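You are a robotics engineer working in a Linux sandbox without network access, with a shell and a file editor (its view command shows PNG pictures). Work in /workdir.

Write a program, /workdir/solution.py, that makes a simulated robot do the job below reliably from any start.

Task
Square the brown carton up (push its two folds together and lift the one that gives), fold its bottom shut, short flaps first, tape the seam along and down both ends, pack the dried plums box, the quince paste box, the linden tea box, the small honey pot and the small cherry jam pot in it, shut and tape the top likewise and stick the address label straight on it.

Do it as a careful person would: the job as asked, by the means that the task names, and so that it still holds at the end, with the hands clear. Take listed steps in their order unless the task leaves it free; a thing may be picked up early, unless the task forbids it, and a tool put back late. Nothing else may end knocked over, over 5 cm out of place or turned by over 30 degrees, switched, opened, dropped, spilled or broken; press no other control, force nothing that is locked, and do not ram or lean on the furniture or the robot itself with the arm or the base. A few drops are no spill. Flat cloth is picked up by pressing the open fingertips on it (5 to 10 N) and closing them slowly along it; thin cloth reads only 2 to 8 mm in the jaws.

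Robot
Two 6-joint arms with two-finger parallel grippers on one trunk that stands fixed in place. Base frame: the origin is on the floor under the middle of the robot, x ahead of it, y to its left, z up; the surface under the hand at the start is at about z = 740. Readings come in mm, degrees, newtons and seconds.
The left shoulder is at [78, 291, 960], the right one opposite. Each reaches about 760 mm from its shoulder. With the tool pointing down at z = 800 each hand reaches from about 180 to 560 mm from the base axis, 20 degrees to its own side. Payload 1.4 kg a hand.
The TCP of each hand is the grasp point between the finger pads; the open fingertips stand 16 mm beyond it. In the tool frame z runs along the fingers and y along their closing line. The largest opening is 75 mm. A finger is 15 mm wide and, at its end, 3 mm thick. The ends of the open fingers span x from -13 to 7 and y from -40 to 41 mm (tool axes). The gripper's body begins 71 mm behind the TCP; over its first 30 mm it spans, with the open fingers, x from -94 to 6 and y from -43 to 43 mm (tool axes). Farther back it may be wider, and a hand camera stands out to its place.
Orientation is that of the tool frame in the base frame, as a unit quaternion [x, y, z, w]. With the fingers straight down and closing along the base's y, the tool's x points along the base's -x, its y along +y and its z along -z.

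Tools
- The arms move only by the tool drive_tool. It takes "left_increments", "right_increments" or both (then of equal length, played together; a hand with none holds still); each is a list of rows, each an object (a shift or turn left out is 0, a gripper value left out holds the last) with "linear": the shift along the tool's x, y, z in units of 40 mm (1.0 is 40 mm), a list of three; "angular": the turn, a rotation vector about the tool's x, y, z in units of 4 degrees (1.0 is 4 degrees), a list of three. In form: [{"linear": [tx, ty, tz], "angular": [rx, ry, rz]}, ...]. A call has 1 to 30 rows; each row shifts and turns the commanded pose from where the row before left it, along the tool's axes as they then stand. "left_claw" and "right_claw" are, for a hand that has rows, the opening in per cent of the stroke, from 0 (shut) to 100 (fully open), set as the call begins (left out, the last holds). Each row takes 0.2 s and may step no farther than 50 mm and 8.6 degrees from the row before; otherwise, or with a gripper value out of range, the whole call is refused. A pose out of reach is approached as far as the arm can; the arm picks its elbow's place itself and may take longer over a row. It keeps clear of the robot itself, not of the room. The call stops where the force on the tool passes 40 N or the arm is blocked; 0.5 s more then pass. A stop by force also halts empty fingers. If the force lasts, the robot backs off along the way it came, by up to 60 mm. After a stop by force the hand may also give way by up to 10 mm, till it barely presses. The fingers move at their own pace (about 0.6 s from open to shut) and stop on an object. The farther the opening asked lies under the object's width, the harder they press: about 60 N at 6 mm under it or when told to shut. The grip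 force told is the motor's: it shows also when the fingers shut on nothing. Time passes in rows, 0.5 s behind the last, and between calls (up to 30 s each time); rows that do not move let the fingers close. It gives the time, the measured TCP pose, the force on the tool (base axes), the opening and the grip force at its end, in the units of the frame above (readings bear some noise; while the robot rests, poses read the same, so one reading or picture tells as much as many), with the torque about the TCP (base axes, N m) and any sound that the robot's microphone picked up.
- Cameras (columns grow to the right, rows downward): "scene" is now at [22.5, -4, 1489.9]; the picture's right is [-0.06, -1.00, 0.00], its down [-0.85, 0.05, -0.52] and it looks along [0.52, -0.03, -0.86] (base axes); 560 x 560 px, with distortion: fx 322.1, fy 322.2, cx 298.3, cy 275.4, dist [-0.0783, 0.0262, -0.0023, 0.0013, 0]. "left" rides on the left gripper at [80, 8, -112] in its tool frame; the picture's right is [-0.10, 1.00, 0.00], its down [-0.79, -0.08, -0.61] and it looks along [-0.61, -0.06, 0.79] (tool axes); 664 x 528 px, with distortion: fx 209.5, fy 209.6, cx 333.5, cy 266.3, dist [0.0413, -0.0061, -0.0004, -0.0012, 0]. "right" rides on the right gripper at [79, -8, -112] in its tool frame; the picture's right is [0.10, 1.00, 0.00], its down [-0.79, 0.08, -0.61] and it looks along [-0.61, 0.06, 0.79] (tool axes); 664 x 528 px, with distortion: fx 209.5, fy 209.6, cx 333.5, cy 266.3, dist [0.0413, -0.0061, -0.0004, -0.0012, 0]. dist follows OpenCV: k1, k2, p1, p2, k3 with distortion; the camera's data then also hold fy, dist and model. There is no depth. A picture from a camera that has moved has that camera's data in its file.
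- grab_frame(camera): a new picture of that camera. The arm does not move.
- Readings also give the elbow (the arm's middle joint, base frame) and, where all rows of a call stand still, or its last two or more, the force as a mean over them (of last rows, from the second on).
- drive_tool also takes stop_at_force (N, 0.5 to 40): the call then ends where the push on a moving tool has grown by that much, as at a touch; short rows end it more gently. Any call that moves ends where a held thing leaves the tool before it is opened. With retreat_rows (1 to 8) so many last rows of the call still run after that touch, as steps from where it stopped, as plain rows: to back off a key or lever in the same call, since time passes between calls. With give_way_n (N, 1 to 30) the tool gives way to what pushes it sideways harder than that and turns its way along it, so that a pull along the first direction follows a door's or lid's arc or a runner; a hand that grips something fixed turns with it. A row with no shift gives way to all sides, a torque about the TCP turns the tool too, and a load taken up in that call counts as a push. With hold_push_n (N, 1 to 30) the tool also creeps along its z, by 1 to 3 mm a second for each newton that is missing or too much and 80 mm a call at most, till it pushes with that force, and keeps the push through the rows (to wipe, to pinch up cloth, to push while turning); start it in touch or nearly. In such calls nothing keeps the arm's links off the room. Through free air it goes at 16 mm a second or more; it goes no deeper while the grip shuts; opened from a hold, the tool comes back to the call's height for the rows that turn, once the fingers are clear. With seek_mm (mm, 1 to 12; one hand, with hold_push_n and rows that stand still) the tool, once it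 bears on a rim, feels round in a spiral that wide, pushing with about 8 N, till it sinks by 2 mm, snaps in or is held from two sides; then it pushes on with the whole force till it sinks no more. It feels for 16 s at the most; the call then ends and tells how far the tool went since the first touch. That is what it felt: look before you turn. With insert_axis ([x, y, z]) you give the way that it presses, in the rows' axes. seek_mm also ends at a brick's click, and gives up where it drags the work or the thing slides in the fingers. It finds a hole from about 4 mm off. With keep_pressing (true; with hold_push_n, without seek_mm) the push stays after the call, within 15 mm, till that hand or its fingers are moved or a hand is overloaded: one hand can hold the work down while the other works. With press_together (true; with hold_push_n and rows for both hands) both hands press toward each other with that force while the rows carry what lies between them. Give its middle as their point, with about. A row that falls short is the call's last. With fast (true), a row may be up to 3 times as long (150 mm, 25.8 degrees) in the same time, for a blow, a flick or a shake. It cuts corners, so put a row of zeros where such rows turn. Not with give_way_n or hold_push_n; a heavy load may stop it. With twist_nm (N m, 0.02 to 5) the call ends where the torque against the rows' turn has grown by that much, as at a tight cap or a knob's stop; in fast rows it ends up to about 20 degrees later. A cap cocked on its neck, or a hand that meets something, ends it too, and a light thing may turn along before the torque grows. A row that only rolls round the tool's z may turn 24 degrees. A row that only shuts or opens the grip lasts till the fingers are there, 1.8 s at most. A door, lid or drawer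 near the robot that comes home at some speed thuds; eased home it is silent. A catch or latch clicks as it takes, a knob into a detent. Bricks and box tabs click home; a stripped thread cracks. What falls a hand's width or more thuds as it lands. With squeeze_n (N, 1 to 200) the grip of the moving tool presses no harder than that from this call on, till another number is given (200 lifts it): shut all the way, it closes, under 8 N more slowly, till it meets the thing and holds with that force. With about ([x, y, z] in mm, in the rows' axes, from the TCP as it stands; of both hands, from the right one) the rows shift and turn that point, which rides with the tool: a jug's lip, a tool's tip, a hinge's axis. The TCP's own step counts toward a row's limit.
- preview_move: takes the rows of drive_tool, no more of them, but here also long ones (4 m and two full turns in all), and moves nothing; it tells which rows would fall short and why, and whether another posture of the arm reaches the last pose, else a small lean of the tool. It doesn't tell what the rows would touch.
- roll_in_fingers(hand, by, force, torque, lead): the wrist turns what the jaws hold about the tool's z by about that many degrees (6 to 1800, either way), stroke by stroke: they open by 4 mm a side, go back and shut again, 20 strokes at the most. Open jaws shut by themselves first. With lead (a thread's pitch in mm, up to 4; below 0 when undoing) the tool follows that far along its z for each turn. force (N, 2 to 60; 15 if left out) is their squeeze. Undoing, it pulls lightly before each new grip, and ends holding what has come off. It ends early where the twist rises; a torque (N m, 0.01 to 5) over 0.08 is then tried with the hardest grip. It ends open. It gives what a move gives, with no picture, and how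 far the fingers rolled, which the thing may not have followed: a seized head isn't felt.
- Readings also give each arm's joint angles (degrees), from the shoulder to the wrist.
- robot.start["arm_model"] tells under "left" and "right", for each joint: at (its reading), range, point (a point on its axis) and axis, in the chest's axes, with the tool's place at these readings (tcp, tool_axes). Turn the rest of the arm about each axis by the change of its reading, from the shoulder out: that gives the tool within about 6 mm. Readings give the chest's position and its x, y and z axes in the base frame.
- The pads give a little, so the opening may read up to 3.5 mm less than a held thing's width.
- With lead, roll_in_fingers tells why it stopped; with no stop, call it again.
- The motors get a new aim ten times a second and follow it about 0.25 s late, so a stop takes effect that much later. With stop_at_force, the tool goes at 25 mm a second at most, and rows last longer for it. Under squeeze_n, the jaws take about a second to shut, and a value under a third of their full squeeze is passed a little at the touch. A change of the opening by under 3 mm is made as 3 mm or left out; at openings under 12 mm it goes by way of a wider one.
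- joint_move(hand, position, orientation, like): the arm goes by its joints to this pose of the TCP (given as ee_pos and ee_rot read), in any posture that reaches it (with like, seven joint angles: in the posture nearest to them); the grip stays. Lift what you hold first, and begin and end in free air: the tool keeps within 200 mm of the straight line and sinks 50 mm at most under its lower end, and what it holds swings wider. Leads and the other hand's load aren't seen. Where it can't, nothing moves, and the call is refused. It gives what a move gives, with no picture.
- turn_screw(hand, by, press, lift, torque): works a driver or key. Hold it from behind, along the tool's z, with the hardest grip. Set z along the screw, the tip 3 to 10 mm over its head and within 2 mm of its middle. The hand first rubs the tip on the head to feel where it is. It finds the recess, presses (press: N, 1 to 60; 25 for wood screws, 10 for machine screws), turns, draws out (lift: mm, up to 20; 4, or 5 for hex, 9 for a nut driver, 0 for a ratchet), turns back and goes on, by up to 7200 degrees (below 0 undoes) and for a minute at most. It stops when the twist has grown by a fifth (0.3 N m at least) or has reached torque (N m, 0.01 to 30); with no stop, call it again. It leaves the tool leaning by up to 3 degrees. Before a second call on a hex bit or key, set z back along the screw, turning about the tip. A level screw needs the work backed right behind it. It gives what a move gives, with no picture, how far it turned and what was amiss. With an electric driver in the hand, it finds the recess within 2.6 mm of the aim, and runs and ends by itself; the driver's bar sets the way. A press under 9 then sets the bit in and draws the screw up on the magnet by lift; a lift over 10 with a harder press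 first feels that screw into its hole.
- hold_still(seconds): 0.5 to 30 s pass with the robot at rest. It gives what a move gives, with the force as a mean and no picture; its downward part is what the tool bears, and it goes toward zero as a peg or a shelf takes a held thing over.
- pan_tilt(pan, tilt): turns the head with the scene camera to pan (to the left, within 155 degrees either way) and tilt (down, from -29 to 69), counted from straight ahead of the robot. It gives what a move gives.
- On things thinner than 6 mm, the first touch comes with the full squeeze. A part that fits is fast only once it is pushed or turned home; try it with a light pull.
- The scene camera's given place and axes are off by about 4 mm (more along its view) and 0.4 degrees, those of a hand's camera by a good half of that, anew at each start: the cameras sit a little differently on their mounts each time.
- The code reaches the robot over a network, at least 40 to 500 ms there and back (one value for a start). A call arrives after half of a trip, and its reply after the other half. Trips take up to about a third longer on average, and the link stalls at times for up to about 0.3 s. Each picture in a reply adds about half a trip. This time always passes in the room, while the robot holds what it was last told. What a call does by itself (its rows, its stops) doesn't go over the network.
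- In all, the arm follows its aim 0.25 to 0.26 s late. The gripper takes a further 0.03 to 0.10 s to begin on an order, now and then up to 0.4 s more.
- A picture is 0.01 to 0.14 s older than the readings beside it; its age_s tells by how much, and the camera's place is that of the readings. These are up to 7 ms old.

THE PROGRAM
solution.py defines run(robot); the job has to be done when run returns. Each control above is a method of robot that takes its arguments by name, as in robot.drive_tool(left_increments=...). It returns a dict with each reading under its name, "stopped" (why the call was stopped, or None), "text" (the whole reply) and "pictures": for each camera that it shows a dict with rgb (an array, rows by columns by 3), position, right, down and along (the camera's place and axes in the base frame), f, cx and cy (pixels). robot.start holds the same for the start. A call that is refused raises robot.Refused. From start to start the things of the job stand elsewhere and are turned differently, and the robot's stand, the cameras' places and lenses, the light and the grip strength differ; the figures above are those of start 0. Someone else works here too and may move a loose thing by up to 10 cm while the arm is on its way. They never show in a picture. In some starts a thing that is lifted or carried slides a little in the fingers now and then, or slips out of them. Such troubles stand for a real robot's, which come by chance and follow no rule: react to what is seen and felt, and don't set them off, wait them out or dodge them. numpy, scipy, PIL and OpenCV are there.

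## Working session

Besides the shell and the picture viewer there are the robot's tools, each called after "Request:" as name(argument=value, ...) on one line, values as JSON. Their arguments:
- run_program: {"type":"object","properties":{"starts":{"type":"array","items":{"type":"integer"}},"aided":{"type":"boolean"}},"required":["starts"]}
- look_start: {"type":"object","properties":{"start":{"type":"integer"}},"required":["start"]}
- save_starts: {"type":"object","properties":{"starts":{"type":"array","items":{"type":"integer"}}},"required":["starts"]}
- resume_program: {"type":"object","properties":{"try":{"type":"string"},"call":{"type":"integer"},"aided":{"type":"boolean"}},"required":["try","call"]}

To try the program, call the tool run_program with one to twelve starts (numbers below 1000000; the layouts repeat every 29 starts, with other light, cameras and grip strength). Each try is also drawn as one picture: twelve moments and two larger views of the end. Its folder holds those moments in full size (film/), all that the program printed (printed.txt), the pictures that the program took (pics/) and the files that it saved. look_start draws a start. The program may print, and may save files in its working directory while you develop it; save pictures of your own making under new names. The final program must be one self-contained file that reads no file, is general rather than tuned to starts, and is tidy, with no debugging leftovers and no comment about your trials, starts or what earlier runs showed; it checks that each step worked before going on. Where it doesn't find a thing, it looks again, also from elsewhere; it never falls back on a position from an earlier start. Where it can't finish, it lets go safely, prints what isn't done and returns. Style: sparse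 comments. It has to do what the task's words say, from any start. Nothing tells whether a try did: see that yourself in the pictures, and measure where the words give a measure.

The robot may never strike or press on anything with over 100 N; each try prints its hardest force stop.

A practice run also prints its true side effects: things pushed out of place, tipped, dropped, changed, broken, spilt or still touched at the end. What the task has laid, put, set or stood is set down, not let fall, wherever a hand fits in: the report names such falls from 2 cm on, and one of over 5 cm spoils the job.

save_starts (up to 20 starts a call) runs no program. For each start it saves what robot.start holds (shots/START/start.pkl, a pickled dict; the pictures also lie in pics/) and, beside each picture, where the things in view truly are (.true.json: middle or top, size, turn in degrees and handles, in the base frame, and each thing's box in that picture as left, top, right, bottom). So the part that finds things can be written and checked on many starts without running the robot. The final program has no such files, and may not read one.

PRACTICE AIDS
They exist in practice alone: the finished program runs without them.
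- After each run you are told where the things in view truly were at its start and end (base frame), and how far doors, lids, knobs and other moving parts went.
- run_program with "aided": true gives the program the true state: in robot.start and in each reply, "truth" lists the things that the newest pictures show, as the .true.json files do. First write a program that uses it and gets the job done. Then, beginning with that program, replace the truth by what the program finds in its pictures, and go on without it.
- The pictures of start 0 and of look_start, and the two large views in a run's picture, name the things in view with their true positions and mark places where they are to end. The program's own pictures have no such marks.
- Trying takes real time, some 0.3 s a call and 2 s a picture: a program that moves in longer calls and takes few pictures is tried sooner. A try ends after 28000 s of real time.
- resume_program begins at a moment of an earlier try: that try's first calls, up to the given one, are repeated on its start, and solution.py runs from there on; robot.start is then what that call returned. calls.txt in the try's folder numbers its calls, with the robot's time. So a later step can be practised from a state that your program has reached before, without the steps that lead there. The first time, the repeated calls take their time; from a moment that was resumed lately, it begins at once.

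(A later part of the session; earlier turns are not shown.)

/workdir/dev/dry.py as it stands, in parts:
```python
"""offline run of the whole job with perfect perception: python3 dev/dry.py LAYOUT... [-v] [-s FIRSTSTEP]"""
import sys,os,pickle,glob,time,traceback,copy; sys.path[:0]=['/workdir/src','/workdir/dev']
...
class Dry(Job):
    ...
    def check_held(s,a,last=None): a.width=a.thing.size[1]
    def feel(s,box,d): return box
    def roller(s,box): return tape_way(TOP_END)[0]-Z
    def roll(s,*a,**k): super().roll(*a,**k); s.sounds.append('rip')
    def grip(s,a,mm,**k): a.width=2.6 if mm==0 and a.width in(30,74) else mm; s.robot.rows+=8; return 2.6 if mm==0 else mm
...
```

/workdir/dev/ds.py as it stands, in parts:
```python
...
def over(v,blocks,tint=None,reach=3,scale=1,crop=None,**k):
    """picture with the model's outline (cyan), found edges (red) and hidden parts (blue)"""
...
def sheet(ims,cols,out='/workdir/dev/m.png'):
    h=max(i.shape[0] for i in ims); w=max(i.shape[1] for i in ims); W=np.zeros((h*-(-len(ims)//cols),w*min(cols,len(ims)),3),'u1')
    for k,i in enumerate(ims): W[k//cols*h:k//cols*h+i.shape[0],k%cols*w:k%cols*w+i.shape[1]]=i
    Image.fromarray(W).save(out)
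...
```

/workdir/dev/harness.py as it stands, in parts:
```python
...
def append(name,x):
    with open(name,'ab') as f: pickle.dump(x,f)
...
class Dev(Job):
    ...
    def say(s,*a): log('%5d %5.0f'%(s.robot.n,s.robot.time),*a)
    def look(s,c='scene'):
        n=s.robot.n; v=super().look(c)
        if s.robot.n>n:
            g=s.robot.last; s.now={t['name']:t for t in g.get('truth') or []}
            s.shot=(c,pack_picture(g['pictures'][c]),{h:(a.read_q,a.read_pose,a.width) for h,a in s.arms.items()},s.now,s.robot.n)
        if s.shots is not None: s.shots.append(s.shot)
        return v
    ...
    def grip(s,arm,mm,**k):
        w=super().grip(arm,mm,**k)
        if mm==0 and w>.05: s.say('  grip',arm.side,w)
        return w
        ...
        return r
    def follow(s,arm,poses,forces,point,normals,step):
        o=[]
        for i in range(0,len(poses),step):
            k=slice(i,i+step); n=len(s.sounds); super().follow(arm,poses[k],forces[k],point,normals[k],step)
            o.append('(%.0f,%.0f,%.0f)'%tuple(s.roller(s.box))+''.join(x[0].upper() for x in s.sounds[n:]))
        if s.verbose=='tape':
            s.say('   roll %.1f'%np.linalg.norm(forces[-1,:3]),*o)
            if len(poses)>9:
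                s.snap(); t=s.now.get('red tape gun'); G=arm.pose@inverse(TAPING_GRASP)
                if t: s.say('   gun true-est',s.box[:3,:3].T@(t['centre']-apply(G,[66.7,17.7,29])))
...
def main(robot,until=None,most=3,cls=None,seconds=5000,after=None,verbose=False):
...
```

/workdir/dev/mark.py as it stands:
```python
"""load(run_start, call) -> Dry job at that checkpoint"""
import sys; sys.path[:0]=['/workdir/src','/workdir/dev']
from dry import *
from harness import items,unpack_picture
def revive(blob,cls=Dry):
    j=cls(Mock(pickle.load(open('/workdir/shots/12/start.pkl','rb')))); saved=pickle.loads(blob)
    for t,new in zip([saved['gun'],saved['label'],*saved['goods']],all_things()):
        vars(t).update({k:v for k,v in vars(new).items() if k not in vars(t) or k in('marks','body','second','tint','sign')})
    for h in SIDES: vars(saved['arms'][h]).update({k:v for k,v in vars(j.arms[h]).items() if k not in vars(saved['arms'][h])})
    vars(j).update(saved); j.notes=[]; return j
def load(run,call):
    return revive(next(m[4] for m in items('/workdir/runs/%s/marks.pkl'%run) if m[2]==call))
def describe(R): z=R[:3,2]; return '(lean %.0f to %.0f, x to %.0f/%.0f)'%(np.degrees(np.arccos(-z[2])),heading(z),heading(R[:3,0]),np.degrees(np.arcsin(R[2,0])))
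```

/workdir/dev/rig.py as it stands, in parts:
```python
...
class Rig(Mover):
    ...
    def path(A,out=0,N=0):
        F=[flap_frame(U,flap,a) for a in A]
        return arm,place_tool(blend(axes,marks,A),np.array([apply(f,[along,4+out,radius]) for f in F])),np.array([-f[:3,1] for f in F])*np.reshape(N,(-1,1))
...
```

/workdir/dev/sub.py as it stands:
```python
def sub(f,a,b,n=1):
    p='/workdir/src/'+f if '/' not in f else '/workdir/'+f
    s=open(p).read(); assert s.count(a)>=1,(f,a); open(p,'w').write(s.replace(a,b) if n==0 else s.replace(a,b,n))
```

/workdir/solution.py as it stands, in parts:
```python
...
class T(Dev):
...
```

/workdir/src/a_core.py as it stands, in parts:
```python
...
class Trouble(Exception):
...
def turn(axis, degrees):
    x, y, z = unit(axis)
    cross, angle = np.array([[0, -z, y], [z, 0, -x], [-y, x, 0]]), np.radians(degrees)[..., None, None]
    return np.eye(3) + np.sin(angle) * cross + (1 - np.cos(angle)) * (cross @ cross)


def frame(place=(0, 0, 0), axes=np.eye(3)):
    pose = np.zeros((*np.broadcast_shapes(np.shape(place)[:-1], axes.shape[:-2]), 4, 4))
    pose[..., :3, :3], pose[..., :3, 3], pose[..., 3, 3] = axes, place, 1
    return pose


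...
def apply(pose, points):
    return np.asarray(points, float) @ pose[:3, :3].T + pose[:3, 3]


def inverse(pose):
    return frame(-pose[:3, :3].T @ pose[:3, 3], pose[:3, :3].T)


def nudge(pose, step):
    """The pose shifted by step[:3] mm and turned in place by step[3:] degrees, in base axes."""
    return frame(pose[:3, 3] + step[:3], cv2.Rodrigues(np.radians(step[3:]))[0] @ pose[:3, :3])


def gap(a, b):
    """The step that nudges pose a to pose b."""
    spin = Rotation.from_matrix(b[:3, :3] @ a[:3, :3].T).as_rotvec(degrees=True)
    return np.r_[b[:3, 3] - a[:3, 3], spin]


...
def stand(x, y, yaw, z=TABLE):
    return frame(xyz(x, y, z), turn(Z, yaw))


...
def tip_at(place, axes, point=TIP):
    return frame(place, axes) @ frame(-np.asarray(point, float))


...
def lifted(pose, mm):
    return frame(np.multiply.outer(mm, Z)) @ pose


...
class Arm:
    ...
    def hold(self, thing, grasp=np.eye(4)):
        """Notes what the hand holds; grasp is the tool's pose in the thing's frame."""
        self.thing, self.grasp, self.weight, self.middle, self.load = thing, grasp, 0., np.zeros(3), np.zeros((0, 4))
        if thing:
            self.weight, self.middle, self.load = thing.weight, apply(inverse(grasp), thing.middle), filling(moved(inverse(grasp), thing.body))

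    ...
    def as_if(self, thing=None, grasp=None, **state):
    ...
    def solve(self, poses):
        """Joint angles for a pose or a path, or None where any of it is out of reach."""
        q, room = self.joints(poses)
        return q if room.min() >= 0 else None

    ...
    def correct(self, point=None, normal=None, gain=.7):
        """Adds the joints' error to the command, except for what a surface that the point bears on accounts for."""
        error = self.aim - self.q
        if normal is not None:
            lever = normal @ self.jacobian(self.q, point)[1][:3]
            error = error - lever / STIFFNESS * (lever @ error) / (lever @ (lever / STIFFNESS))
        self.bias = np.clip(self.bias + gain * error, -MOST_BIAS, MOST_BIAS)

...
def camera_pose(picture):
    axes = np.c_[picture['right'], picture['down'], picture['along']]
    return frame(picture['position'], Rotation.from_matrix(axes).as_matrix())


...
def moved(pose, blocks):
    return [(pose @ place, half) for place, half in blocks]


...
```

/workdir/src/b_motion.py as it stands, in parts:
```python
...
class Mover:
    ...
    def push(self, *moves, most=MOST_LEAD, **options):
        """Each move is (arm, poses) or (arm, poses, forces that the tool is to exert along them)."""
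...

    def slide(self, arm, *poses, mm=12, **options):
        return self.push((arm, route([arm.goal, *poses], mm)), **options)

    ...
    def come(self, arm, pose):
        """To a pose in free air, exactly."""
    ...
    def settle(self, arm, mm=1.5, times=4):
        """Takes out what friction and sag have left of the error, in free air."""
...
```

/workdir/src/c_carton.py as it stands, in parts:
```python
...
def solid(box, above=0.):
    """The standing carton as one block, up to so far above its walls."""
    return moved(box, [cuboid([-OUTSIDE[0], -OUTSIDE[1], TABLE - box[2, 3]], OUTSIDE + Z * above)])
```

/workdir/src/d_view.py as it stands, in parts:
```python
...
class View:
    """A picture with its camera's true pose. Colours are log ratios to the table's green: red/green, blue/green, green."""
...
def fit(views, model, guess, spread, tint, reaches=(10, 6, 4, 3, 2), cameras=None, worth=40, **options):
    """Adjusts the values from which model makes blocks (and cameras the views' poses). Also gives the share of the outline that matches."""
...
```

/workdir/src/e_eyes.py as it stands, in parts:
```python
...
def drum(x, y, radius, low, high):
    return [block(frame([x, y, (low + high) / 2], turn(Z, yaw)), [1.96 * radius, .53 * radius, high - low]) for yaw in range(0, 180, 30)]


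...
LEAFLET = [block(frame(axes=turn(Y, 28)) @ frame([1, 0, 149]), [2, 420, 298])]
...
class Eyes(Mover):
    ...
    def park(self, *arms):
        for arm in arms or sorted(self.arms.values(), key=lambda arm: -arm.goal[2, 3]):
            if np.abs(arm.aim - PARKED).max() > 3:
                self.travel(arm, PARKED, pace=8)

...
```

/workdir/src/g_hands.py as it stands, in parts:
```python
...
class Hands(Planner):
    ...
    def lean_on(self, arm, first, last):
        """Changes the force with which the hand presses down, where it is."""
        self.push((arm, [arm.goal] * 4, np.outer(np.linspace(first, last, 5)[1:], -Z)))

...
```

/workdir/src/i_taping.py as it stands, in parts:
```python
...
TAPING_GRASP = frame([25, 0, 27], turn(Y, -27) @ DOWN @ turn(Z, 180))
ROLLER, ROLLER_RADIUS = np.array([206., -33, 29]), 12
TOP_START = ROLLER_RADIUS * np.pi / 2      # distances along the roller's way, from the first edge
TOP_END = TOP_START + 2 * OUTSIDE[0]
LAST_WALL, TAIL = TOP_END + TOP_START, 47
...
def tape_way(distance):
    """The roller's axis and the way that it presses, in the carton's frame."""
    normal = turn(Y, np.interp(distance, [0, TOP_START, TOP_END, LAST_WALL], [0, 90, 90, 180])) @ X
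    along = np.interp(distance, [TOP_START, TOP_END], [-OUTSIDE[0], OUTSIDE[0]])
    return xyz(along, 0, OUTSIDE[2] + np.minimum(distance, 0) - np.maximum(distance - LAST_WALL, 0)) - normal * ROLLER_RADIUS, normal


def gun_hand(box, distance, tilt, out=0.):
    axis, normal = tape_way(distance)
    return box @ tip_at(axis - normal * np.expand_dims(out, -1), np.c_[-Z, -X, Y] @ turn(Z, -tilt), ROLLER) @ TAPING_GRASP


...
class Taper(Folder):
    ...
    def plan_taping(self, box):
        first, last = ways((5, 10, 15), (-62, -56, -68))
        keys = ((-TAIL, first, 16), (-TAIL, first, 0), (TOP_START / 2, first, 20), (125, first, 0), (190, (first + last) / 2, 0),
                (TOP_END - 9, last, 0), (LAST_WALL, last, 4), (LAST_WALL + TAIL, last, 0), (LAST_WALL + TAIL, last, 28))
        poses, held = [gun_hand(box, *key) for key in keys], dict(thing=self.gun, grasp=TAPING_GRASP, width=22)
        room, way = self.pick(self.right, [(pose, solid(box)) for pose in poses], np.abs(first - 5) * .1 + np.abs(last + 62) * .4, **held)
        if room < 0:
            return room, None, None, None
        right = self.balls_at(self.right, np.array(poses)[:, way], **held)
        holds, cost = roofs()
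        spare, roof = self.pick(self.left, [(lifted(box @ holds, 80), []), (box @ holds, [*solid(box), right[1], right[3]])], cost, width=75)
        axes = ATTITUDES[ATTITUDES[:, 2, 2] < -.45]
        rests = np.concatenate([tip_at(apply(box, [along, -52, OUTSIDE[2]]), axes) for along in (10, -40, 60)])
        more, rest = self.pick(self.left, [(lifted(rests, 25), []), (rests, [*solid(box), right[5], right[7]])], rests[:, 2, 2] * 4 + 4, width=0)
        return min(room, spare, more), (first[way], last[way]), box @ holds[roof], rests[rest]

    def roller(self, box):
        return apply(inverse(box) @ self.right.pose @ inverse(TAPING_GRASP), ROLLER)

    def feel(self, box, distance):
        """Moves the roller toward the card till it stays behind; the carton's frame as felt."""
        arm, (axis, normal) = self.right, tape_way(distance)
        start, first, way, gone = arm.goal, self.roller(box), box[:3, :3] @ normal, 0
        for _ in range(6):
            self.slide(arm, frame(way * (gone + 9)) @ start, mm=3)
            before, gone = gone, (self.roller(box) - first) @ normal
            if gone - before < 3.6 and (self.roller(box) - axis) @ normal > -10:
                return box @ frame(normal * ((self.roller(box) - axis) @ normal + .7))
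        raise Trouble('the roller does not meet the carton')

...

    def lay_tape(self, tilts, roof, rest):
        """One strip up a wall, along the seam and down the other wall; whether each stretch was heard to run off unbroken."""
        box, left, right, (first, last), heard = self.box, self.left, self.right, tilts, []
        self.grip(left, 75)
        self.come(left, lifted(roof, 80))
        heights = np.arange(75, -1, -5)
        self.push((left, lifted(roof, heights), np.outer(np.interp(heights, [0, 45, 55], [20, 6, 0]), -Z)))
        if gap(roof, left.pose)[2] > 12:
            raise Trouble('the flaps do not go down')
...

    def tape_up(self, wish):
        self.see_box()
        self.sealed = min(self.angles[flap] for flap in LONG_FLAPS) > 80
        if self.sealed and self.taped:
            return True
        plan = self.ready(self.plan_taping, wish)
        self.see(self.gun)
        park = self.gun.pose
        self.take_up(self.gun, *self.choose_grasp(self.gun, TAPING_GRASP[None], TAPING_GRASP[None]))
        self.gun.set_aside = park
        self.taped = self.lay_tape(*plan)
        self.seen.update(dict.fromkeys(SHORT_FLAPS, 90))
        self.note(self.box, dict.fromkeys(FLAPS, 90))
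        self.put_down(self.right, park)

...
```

```bash
cd /workdir; export OMP_NUM_THREADS=1; cat > /tmp/a.py <<'E'
import sys,json; sys.path[:0]=['/workdir/src','/workdir/dev']
from mark import *
from ds import over,sheet
from PIL import Image
np.set_printoptions(precision=1)
j=load('085_start12',406); a=j.right; print(j.left.offset,a.offset,gap(np.eye(4),a.base))
def pic(n):
    p=json.load(open(n+'.json')); p['rgb']=np.array(Image.open(n+'.png').convert('RGB')); return p
p=pic('runs/087_start12/pics/577_right')
st=pickle.load(open('shots/12/start.pkl','rb')); a0=Arm(st,'right')
read=camera_pose(p)@inverse(a0.lens); q=a0.solve(read); print(q)
a.read_q=q; a.read_pose=read; T=a.pose
v=View(p,T@a.lens,green=np.array([-.2,-.1,4.7]))
G=T@inverse(TAPING_GRASP); print(describe(T))
bl=moved(G,j.gun.marks+drum(100,26,55,5,54))+solid(stand(436,-131,132,ON_FLAPS))+moved(j.leaflet,LEAFLET)+j.blocks['address label']
sheet([over(v,bl,scale=2)],1)
E
python3 /tmp/a.py
```

```text
[ 0.   0.4  0.  -0.6  0.8  5.3] [ 0.1  0.8 -0.3 -1.1 -0.1  7.2] [ 9.6 -8.   1.1 -0.1 -0.9  0. ]
[  3.3   6.   79.7  41.9  53.  -23.4]
(lean 61 to 47, x to -150/-60)
```

View /workdir/dev/m.png

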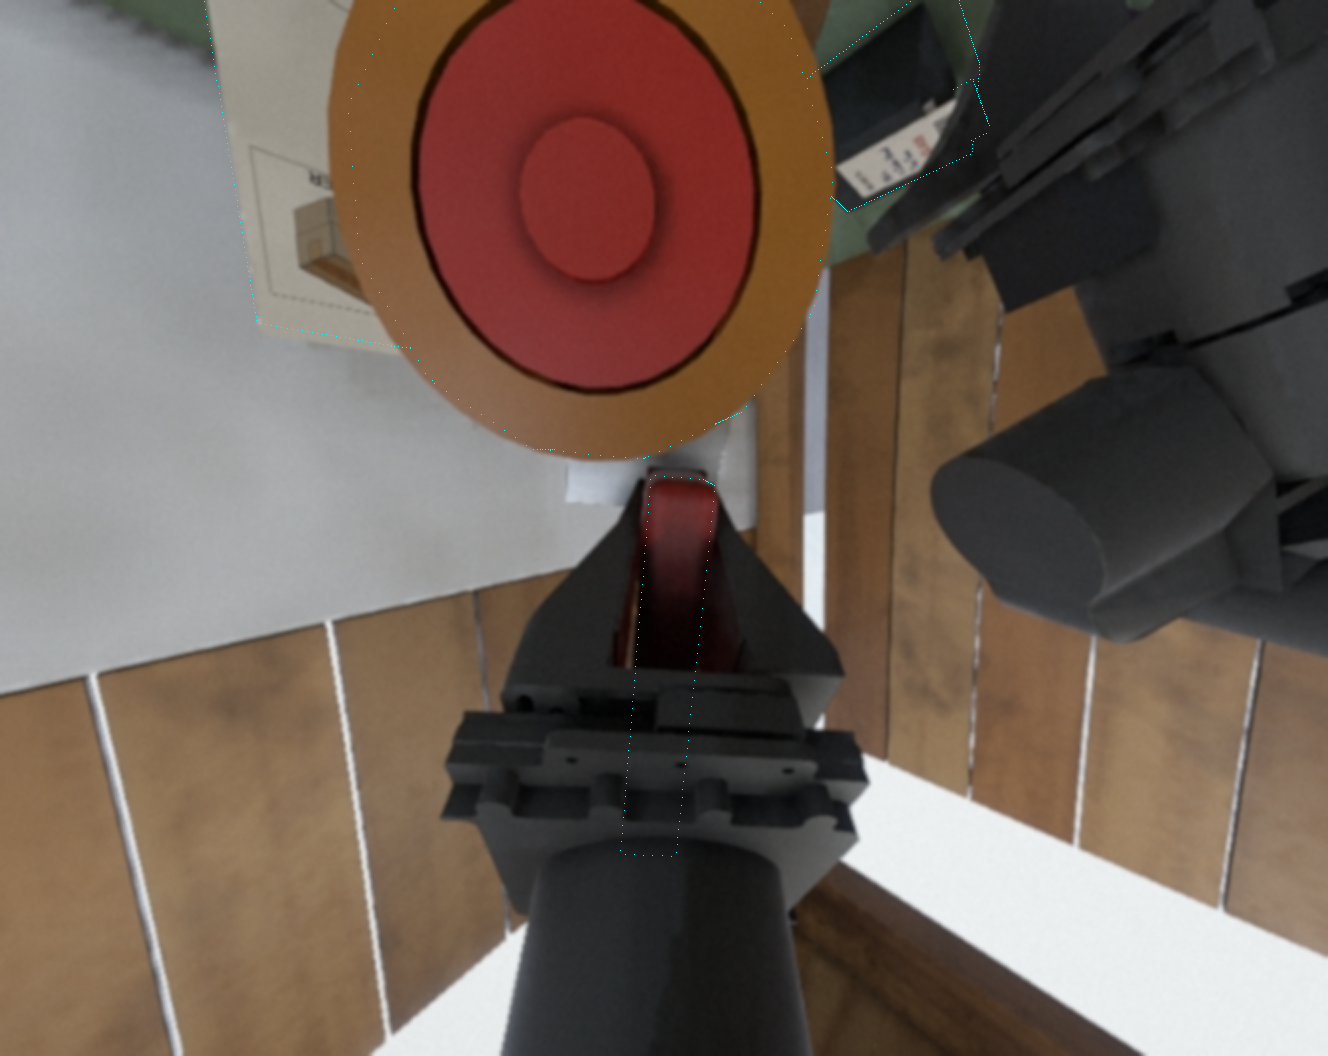

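```bash
cd /workdir; grep -h "true-est" runs/05*/log.txt | cut -c1-150 | awk 'NR%4==1' | head -12; ls runs/0[4-7]*/pics/*right.png | tr '\n' ' ' | sed 's/runs.//g; s/_start12.pics//g; s/_right.png//g'; grep -n "BACK\|GRIP" runs/04[4-9]*/solution.py runs/05[0-6]*/solution.py | cut -c1-220 | head
```

```text
   roller [-132.     3.9   -4.9] true-est [-1.4  4.7  3.1] F [ 3.   2.4 -0.2] bias [-0.1  0.2 -0.1  0.4 -0.  -0.2] []
   roller [-114.6   34.6   10.8] true-est [-6.5  6.1  3.8] F [13.4  3.9 -1.1] bias [ 2.   0.5  1.7  7.  -7.   6. ] []
   roller [-125.5    1.2   33.3] true-est [-2.8  4.7  2.3] F [2.4 0.1 4.1] bias [-0.5 -0.7  0.1 -0.  -2.6 -0.8] []
   roller [-55.8  -0.   63.9] true-est [-0.7  5.3  3.7] F [ 3.4  4.8 -6.3] bias [ 0.4 -0.2  0.2  0.7 -0.5  0.3] []
044/281 051/349 072/1101 073/1117 073/1120 073/1124 073/1128 073/1132 075_start11/pics/000 075_start11/pics/060 075_start11/pics/065 075_start11/pics/070 075_start11/pics/075 075_start11/pics/080 075_start11/pics/088 075_start11/pics/092 075_start11/pics/097 075_start11/pics/102 075_start13/pics/000 075_start13/pics/066 075_start13/pics/071 075_start13/pics/076 075_start13/pics/081 075_start13/pics/086 075_start13/pics/091 075_start13/pics/096 075_start13/pics/101 075_start13/pics/105 075_start15/pics/000 075_start15/pics/060 075_start15/pics/064 075_start15/pics/069 075_start15/pics/074 075_start15/pics/079 075_start15/pics/084 075_start15/pics/089 075_start15/pics/094 075_start15/pics/098 075_start3/pics/000 075_start3/pics/060 075_start3/pics/065 075_start3/pics/070 075_start3/pics/074 075_start3/pics/080 075_start3/pics/085 075_start3/pics/090 075_start3/pics/094 075_start3/pics/099 075_start5/pics/000 075_start5/pics/064 075_start5/pics/068 075_start5/pics/073 075_start5/pics/079 075_start5/pics/084 075_start5/pics/089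 075_start5/pics/094 075_start5/pics/098 075_start5/pics/106 075_start8/pics/000 075_start8/pics/063 075_start8/pics/068 075_start8/pics/073 075_start8/pics/078 075_start8/pics/083 075_start8/pics/088 075_start8/pics/093 075_start8/pics/097 075_start8/pics/102 076_start0/pics/000 076_start0/pics/048 076_start0/pics/052 076_start0/pics/055 076_start0/pics/059 076_start0/pics/062 076_start0/pics/066 076_start0/pics/070 076_start0/pics/073 076_start0/pics/077 076_start1/pics/000 076_start1/pics/053 076_start1/pics/056 076_start1/pics/060 076_start1/pics/063 076_start1/pics/067 076_start1/pics/071 076_start1/pics/074 076_start1/pics/078 076_start1/pics/081 076_start10/pics/000 076/000 076/054 076/058 076/062 076/066 076/070 076/076 076/080 076/084 076/087 076_start14/pics/000 076_start14/pics/052 076_start14/pics/056 076_start14/pics/060 076_start14/pics/063 076_start14/pics/067 076_start14/pics/073 076_start14/pics/076 076_start14/pics/080 076_start14/pics/083 076_start16/pics/000 076_start16/pics/051 076_start16/pics/054 076_start16/pics/058 076_start16/pics/061 076_start16/pics/065 076_start16/pics/071 076_start16/pics/074 076_start16/pics/078 076_start16/pics/081 076_start17/pics/000 076_start17/pics/050 076_start17/pics/054 076_start17/pics/057 076_start17/pics/061 076_start17/pics/065 076_start17/pics/072 076_start17/pics/075 076_start17/pics/079 076_start17/pics/082 076_start2/pics/000 076_start2/pics/052 076_start2/pics/055 076_start2/pics/059 076_start2/pics/062 076_start2/pics/066 076_start2/pics/069 076_start2/pics/073 076_start2/pics/076 076_start2/pics/080 076_start4/pics/000 076_start4/pics/054 076_start4/pics/058 076_start4/pics/062 076_start4/pics/065 076_start4/pics/069 076_start4/pics/075 076_start4/pics/079 076_start4/pics/082 076_start4/pics/086 076_start6/pics/000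 076_start6/pics/048 076_start6/pics/052 076_start6/pics/056 076_start6/pics/059 076_start6/pics/063 076_start6/pics/066 076_start6/pics/070 076_start6/pics/074 076_start6/pics/077 076_start7/pics/000 076_start9/pics/000 076_start9/pics/054 076_start9/pics/058 076_start9/pics/061 076_start9/pics/065 076_start9/pics/068 076_start9/pics/072 076_start9/pics/078 076_start9/pics/082 076_start9/pics/085 077/000 077/066 077/071 077/076 077/081 077/085 077/090 077/095 077/101 077/106 077/159 077/195 077/231 077_start18/pics/000 077_start18/pics/067 077_start18/pics/072 077_start18/pics/076 077_start18/pics/082 077_start18/pics/086 077_start18/pics/091 077_start18/pics/096 077_start18/pics/102 077_start18/pics/107 077_start18/pics/123 077_start18/pics/188 077_start18/pics/220 077_start19/pics/000 077_start19/pics/062 077_start19/pics/067 077_start19/pics/072 077_start19/pics/076 077_start19/pics/081 077_start19/pics/086 077_start19/pics/090 077_start19/pics/095 077_start19/pics/100 077_start19/pics/149 077_start19/pics/168 077_start19/pics/203 077_start20/pics/000 077_start20/pics/066 077_start20/pics/071 077_start20/pics/076 077_start20/pics/081 077_start20/pics/088 077_start20/pics/092 077_start20/pics/097 077_start20/pics/102 077_start20/pics/107 077_start20/pics/161 077_start20/pics/199 077_start21/pics/000 077_start21/pics/065 077_start21/pics/070 077_start21/pics/075 077_start21/pics/079 077_start21/pics/085 077_start21/pics/090 077_start21/pics/094 077_start21/pics/099 077_start21/pics/105 077_start21/pics/202 077_start22/pics/000 077_start22/pics/068 077_start22/pics/073 077_start22/pics/078 077_start22/pics/083 077_start22/pics/088 077_start22/pics/092 077_start22/pics/097 077_start22/pics/102 077_start22/pics/106 077_start22/pics/157 077_start22/pics/193 077_start22/pics/290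 079/344 runs/044_start12/solution.py:9:    pickgun(b,G,BACK)
runs/044_start12/solution.py:10:    g=lambda s,h,th:gunat(U,s,h,th)@BACK
runs/046_start12/solution.py:6:    g=lambda s,h,th:gunat(U2,s,h,th)@BACK
runs/050_start12/solution.py:5:    R.weight=4.5; R.middle=apply(inverse(BACK),[76,14,5]); R.lead=np.zeros(6); b.anchor(R)
runs/051_start12/solution.py:5:    R.weight=4.5; R.middle=apply(inverse(BACK),[76,14,5]); R.lead=np.zeros(6); b.anchor(R)
runs/054_start12/solution.py:5:    R.weight=4.5; R.middle=apply(inverse(BACK),[76,14,5]); R.lead=np.zeros(6); b.anchor(R)
runs/055_start12/solution.py:6:    V=frame([400,-60,1010],turn(Z,165)); b.travel(R,gunat(V,0,0,-20)@BACK,ignore=['carton']); b.settle(R)
runs/055_start12/solution.py:8:    pickle.dump(R.pose@inverse(BACK),open('G.pkl','wb'))
runs/056_start12/solution.py:10:    U=shut(b,U); pickgun(b,G,BACK); tape(b,U); putgun(b,G); home(b); b.box(); b.wait(.5)
```

```bash
cd /workdir; export OMP_NUM_THREADS=1; cat > /tmp/a.py <<'E'
import sys,json; sys.path[:0]=['/workdir/src','/workdir/dev']
from mark import *
from ds import over,sheet
from PIL import Image
np.set_printoptions(precision=1)
j=load('085_start12',406); a=j.right
def pic(n):
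    p=json.load(open(n+'.json')); p['rgb']=np.array(Image.open(n+'.png').convert('RGB')); return p
ims=[]
for n,g in ('087_start12/pics/577',TAPING_GRASP),('051_start12/pics/349',frame([25,0,26],turn(Y,-20)@DOWN@turn(Z,180))),('044_start12/pics/281',frame([25,0,26],turn(Y,-20)@DOWN@turn(Z,180))):
    p=pic('runs/'+n+'_right'); v=View(p,g@a.lens,green=np.array([-.2,-.1,4.7]))
    hub=drum(100,26,36.5,53,54)
    m=lambda x:moved(nudge(frame([25,0,27]),x)@frame([-25,0,-27]),hub)
    x,s=fit([v],m,np.zeros(6),[5,2,3,2,5,2],'red',(24,16,10,6,4,3),step=3); print(n,x,s,'hub',m(x)[0][0][:3,3],'roller',apply(nudge(frame([25,0,27]),x)@frame([-25,0,-27]),ROLLER))
    ims.append(over(v,m(x)+j.gun.marks[:1],'red'))
sheet(ims,3)
E
python3 /tmp/a.py
```

```text
087_start12/pics/577 [ 0.4 -0.1  1.4 -0.1 -3.8  0.7] 0.7910447761194029 hub [98.2 26.8 59.7] roller [206.3 -31.   42.4]
051_start12/pics/349 [ 5.   1.1  0.1 -0.2 -0.9 -0.1] 0.8103448275862069 hub [104.6  27.1  54.6] roller [210.9 -32.1  31.9]
044_start12/pics/281 [ 5.1  0.9  0.1 -0.2 -0.8  0.3] 0.793103448275862 hub [104.6  27.4  54.6] roller [211.2 -31.1  31.9]
```

View /workdir/dev/m.png

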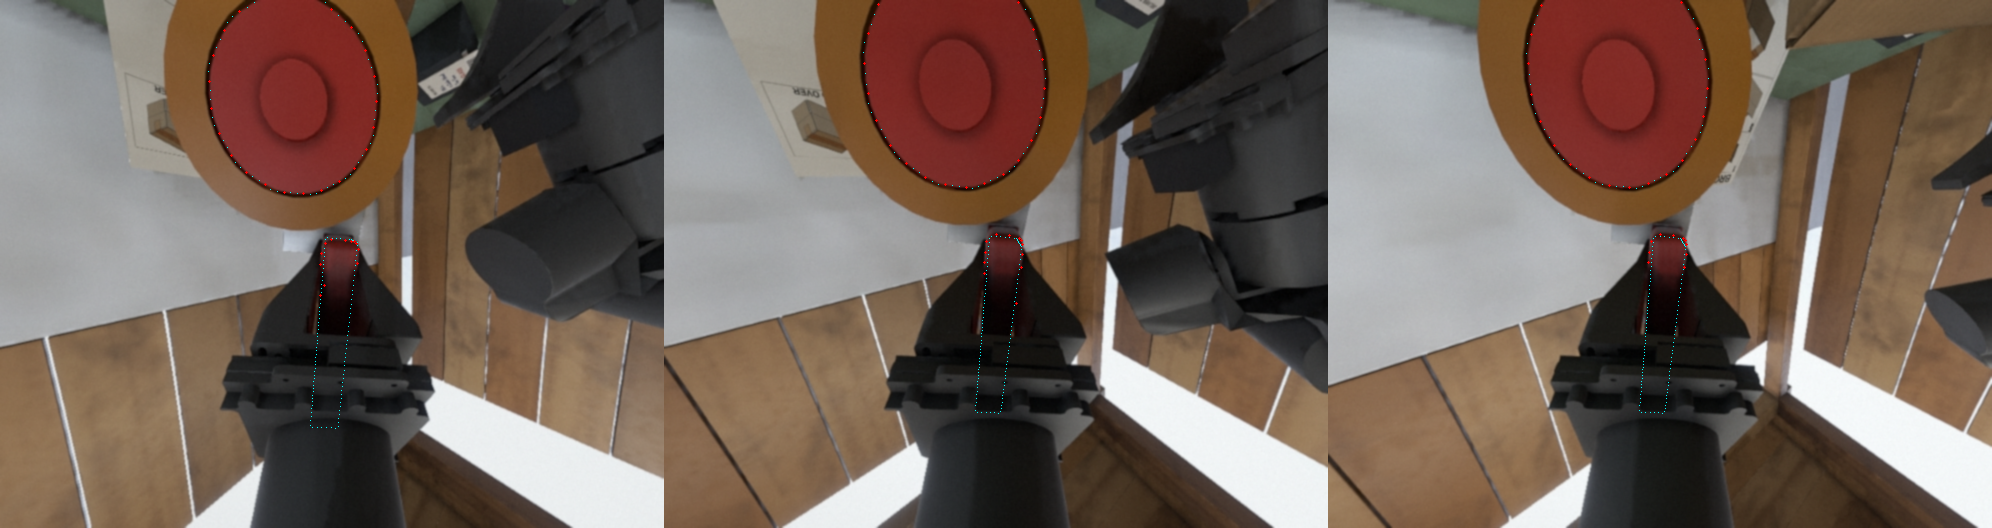

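```bash
cd /workdir; python3 - <<'E'
import sys,re; sys.path.insert(0,'dev')
from sub import sub
f='src/i_taping.py'
sub(f,'''def gun_hand(box, distance, tilt, out=0.):
    axis, normal = tape_way(distance)
    return box @ tip_at(axis - normal * np.expand_dims(out, -1), np.c_[-Z, -X, Y] @ turn(Z, -tilt), ROLLER) @ TAPING_GRASP
''','''def gun_at(box, distance, tilt, out=0.):
    axis, normal = tape_way(distance)
    return box @ tip_at(axis - normal * np.expand_dims(out, -1), np.c_[-Z, -X, Y] @ turn(Z, -tilt), ROLLER)
''')
sub(f,'''poses, held = [gun_hand(box, *key) for key in keys]''','''poses, held = [gun_at(box, *key) @ TAPING_GRASP for key in keys]''')
sub(f,'''keys = ((-TAIL, first, 16),''','''keys = ((-TAIL, first, 24),''')
sub(f,'''(TOP_START / 2, first, 20)''','''(TOP_START / 2, first, 8)''')
s=open(f).read()
a=s.index('    def roller(self, box):'); b=s.index('    def tape_up(')
s=s[:a]+'''    def inspect_gun(self):
        """Measures with the hand's camera how the gun sits in the fingers."""
        def seat(values):
            return nudge(frame(TAPING_GRASP[:3, 3]), values) @ frame(-TAPING_GRASP[:3, 3])

        with self.right.as_if(load=np.zeros((0, 4))):
            view, gun = self.look('right'), self.right.pose @ inverse(TAPING_GRASP)
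        fits = [fit([view], lambda v: moved(gun @ seat(v), HUB), [x, 0, 0, 0, pitch, 0], [6, 1.5, 3, 1.5, 6, 1.5], 'red', (24, 16, 10, 6, 4, 3), step=3)
                for x, pitch in ((0, 0), (12, 0), (0, 10), (0, -10))]
        values, share = next((found for found in fits if found[1] > .6), fits[0])
        if share > .6:
            self.right.hold(self.gun, inverse(seat(values)) @ TAPING_GRASP)
        if share <= .6 or (np.abs(values) > [18, 5, 10, 5, 10, 5]).any():
            raise Trouble('the tape gun has slipped in the fingers')

    def roller(self, box):
        return apply(inverse(box) @ self.right.pose @ inverse(self.right.grasp), ROLLER)

    def felt(self, box, distance, flex):
        """The carton's frame by where the pressed roller rests."""
        axis, normal = tape_way(distance)
        return box @ frame(normal * ((self.roller(box) - axis) @ normal - flex))

    def roll(self, box, distances, tilts, forces, outs=0., step=3):
        """A few rows at a time, steering the roller back to its way."""
        arm, (distances, tilts, forces, outs) = self.right, np.broadcast_arrays(np.atleast_1d(distances), tilts, forces, outs)
        (axes, normals), poses = tape_way(distances), gun_at(box, distances, tilts, outs) @ arm.grasp
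        ways = normals @ box[:3, :3].T
        loads = np.c_[ways, np.cross(apply(box, axes) - poses[:, :3, 3], ways)] * forces[:, None]
        for first in range(0, len(poses), step):
            last = min(first + step, len(poses)) - 1
            self.push((arm, poses[first:last + 1], loads[first:last + 1]), rest=0)
            arm.correct(apply(inverse(arm.grasp), ROLLER), ways[last] if forces[last] else None)
            if (self.roller(box) - axes[last]) @ normals[last] > 14:
                raise Trouble('the roller has left the carton')

    def round_edge(self, box, first, last, tilt):
        """Through the air, as a pressed roller would shoot over the edge."""
        self.roll(box, first, tilt, [1.5, 0], [0, 2], step=2)
        self.roll(box, np.linspace(first, last, 10)[1:], tilt, 0, [4, 6, 6, 6, 6, 6, 5, 4, 3])
        self.roll(box, last, tilt, [0, 0, 1, 2.5, 4], [3, 1, 0, 0, 0], step=1)

    def lay_tape(self, tilts, roof, rest):
        """One strip up a wall, along the seam and down the other wall; whether each stretch was heard to run off unbroken."""
        def stretch(*way, **options):
            before = len(self.sounds)
            self.roll(box, *way, **options)
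            heard.append('rip' in self.sounds[before:])

        box, left, right, (first, last), heard = self.box, self.left, self.right, tilts, []
        self.grip(left, 75)
        self.come(left, lifted(roof, 80))
        heights = np.arange(75, -1, -5)
        self.push((left, lifted(roof, heights), np.outer(np.interp(heights, [0, 45, 55], [20, 6, 0]), -Z)))
        if gap(roof, left.pose)[2] > 12:
            raise Trouble('the flaps do not go down')
        self.blocks['carton'] = solid(box)
        self.come(right, gun_at(box, -TAIL, first, 24) @ right.grasp)
        self.inspect_gun()
        self.slide(right, gun_at(box, -TAIL, first, 14) @ right.grasp, mm=6)
        self.settle(right)
        self.roll(box, -TAIL, first, [0, 0, 0, 1, 2.5, 4, 4, 4], [9, 4, 0, 0, 0, 0, 0, 0], step=2)
        box, self.sounds = self.felt(box, -TAIL, 3), []
        stretch(np.linspace(3 - TAIL, -10, 12), first, 4)
        self.round_edge(box, -10, TOP_START + 11, first)
        stretch(np.arange(TOP_START + 16, 125, 5), first, 6, step=4)
        self.lean_on(left, 16, 0)
        self.slide(left, lifted(left.goal, 40))
        self.park(left)
        distances = np.linspace(125, TOP_END - 9, 24)
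        stretch(distances, np.interp(distances, [130, TOP_END - 9], tilts), 6, step=4)
        self.roll(box, TOP_END - 9, last, [3, 1], step=2)
        box = self.felt(box, TOP_END - 9, 1)
        self.grip(left, 0)
        self.come(left, lifted(rest, 25))
        self.slide(left, rest, mm=5)
        self.lean_on(left, 0, 12)
        self.round_edge(box, TOP_END - 9, LAST_WALL + 15, last)
        stretch(np.linspace(LAST_WALL + 18, LAST_WALL + TAIL, 10), last, 4, step=2)
        whole = all(heard) and 'snap' not in self.sounds
        self.roll(box, LAST_WALL + TAIL, last, [3, 2, 1, 0], step=2)
        self.roll(box, LAST_WALL + TAIL, last, 0, np.arange(4, 30, 5))
        self.lean_on(left, 12, 0)
        self.slide(left, lifted(rest, 40))
        self.park(left)
        return whole

'''+s[b:]
s=s.replace('''ROLLER, ROLLER_RADIUS = np.array([206., -33, 29]), 12''','''ROLLER, ROLLER_RADIUS, HUB = np.array([206., -33, 29]), 12, drum(100, 26, 36.5, 53, 54)''')
s=s.replace('''        self.gun.set_aside = park
''','''        self.gun.set_aside = park
        self.inspect_gun()
''')
open(f,'w').write(s)
f='src/b_motion.py'; s=open(f).read(); a=s.index('    def follow('); b=s.index('    def slide('); open(f,'w').write(s[:a]+s[b:])
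f='dev/harness.py'; s=open(f).read()
a=s.index('    def feel('); b=s.index('    def lay_tape(')
s=s[:a]+'''    def inspect_gun(s):
        try: super().inspect_gun()
        finally: s.say('  gun in hand',gap(np.eye(4),TAPING_GRASP@inverse(s.right.grasp)),'roller',apply(TAPING_GRASP@inverse(s.right.grasp),ROLLER)-ROLLER)
    def felt(s,box,*a): r=super().felt(box,*a); s.say('  felt',apply(inverse(box),r[:3,3])); return r
    trace=None
    def take(s,r):
        n=len(s.sounds); super().take(r)
        if s.trace is not None: s.trace.append('(%.0f,%.0f,%.0f)'%tuple(s.roller(s.box))+''.join(x[0].upper() for x in s.sounds[n:]))
        return r
    def roll(s,box,d,*a,**k):
        s.trace=[]
        try: super().roll(box,d,*a,**k)
        finally: s.say('    ',*s.trace); s.trace=None
'''+s[b:]
open(f,'w').write(s)
sub('dev/dry.py','''    def feel(s,box,d): return box
    def roller(s,box): return tape_way(TOP_END)[0]-Z
''','''    def felt(s,box,*a): return box
    def inspect_gun(s): pass
''')
E
cat > solution.py <<'E'
import sys; sys.path[:0]=['/workdir/src','/workdir/dev']
from harness import *
def run(robot): main(robot, until='stick', most=0)
E
export OMP_NUM_THREADS=1; python3 dev/dry.py 12 -v -u pack | tail -4
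```

```text
  fold a long flap of the bottom             61s cpu    1s  r=10
  fold the other long flap of the bottom     65s cpu    1s  carry [ 490. -135.  132.]; r=13
  tape the bottom                           158s cpu    7s  r=10; ! roll arms 27; ! roll arms 26; put [ 350. -505.   20.]
  turn the carton over                       89s cpu    3s  drag [455.   0. 124.]; r=11
```

Request:
resume_program(try="085_start12", call=406, aided=true)

```text
start 12: the program ran to its end; ended at 1666 s after 451 calls; force stops 0; side effects: none; picture: runs/088_start12/film.png
truly, at the start (base frame, mm): brown carton middle [440.0, 25.0, 742.0], turned -90.0 degrees; dried plums box middle [327.0, 244.0, 758.0], turned 77.0 degrees; brown carton inside top [395.0, 25.0, 818.0], turned -90.0 degrees; quince paste box middle [357.0, 420.0, 754.0], turned -6.0 degrees; linden tea box middle [530.0, 435.0, 760.0], turned -176.0 degrees; small honey pot middle [483.0, -488.0, 761.0], turned 83.0 degrees; small cherry jam pot middle [563.0, -473.0, 761.0], turned 130.0 degrees; address label middle [550.0, 240.0, 815.0], turned -90.0 degrees; red tape gun middle [456.0, -341.0, 769.0], turned 2.0 degrees; brown carton left bottom flap middle [355.0, 60.0, 748.0], turned to 0.0 degrees (shut 90.0, open 0.0); brown carton front bottom flap middle [351.0, 25.0, 742.0], turned to 0.0 degrees (shut 90.0, open 0.0); brown carton left wall middle [440.0, 60.0, 748.0], turned to 2.0 degrees (shut 90.0, open 0.0); brown carton right bottom flap middle [355.0, -160.0, 744.0], turned to -0.0 degrees (shut 90.0, open 0.0); brown carton left top flap middle [525.0, 60.0, 748.0], turned to 0.0 degrees (shut 90.0, open 0.0); brown carton back bottom flap middle [351.0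, -125.0, 751.0], turned to 0.0 degrees (shut 90.0, open 0.0); label feeder middle [576.0, 240.0, 777.0], turned -90.0 degrees
truly, at the end (base frame, mm): brown carton middle [577.0, -132.0, 792.0], turned -94.0 degrees; address label middle [550.0, 240.0, 815.0], turned -90.0 degrees; brown carton left top flap middle [505.0, -54.0, 842.0], turned to 86.3 degrees (shut 90.0, open 0.0); brown carton left wall middle [507.0, -16.0, 792.0], turned to 89.6 degrees (shut 90.0, open 0.0); brown carton front top flap middle [553.0, -131.0, 872.0], turned to 39.8 degrees (shut 90.0, open 0.0); brown carton left bottom flap middle [505.0, -55.0, 745.0], turned to 89.7 degrees (shut 90.0, open 0.0); brown carton back top flap middle [446.0, -125.0, 874.0], turned to 37.0 degrees (shut 90.0, open 0.0); brown carton back wall middle [424.0, -124.0, 792.0], turned to 90.4 degrees (shut 90.0, open 0.0); brown carton front bottom flap middle [539.0, -130.0, 742.0], turned to 90.0 degrees (shut 90.0, open 0.0); brown carton right top flap middle [496.0, -202.0, 842.0], turned to 86.0 degrees (shut 90.0, open 0.0); leaflet middle [799.0, -50.0, 873.0], turned -90.0 degrees; label feeder middle [576.0, 240.0, 777.0], turned -90.0 degrees; red tape gun middle [417.0, -486.0, 769.0], turned 25.0 degrees
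truly, parts that move: brown carton left bottom flap turns from 90 (shut) to 0 (open) degrees: 0 at the start, 0 to 90 on the way, 89.7 at the end; brown carton front bottom flap turns from 90 (shut) to 0 (open) degrees: 0 at the start, 0 to 90.2 on the way, 90 at the end; brown carton left wall turns from 90 (shut) to 0 (open) degrees: 2 at the start, 2 to 89.7 on the way, 89.6 at the end; brown carton right bottom flap turns from 90 (shut) to 0 (open) degrees: -0 at the start, -0 to 90 on the way, 89.7 at the end; brown carton left top flap turns from 90 (shut) to 0 (open) degrees: 0 at the start, 0 to 135.4 on the way, 86.3 at the end; brown carton back bottom flap turns from 90 (shut) to 0 (open) degrees: 0 at the start, 0 to 90.3 on the way, 90 at the end; brown carton front top flap turns from 90 (shut) to 0 (open) degrees: 0.5 at the start, -1.2 to 78.2 on the way, 39.8 at the end; brown carton right top flap turns from 90 (shut) to 0 (open) degrees: -0 at the start, -0 to 109 on the way, 86 at the end
GAVE UP at tape the top; troubles 1; sim 1664 s, real 1381 s
```

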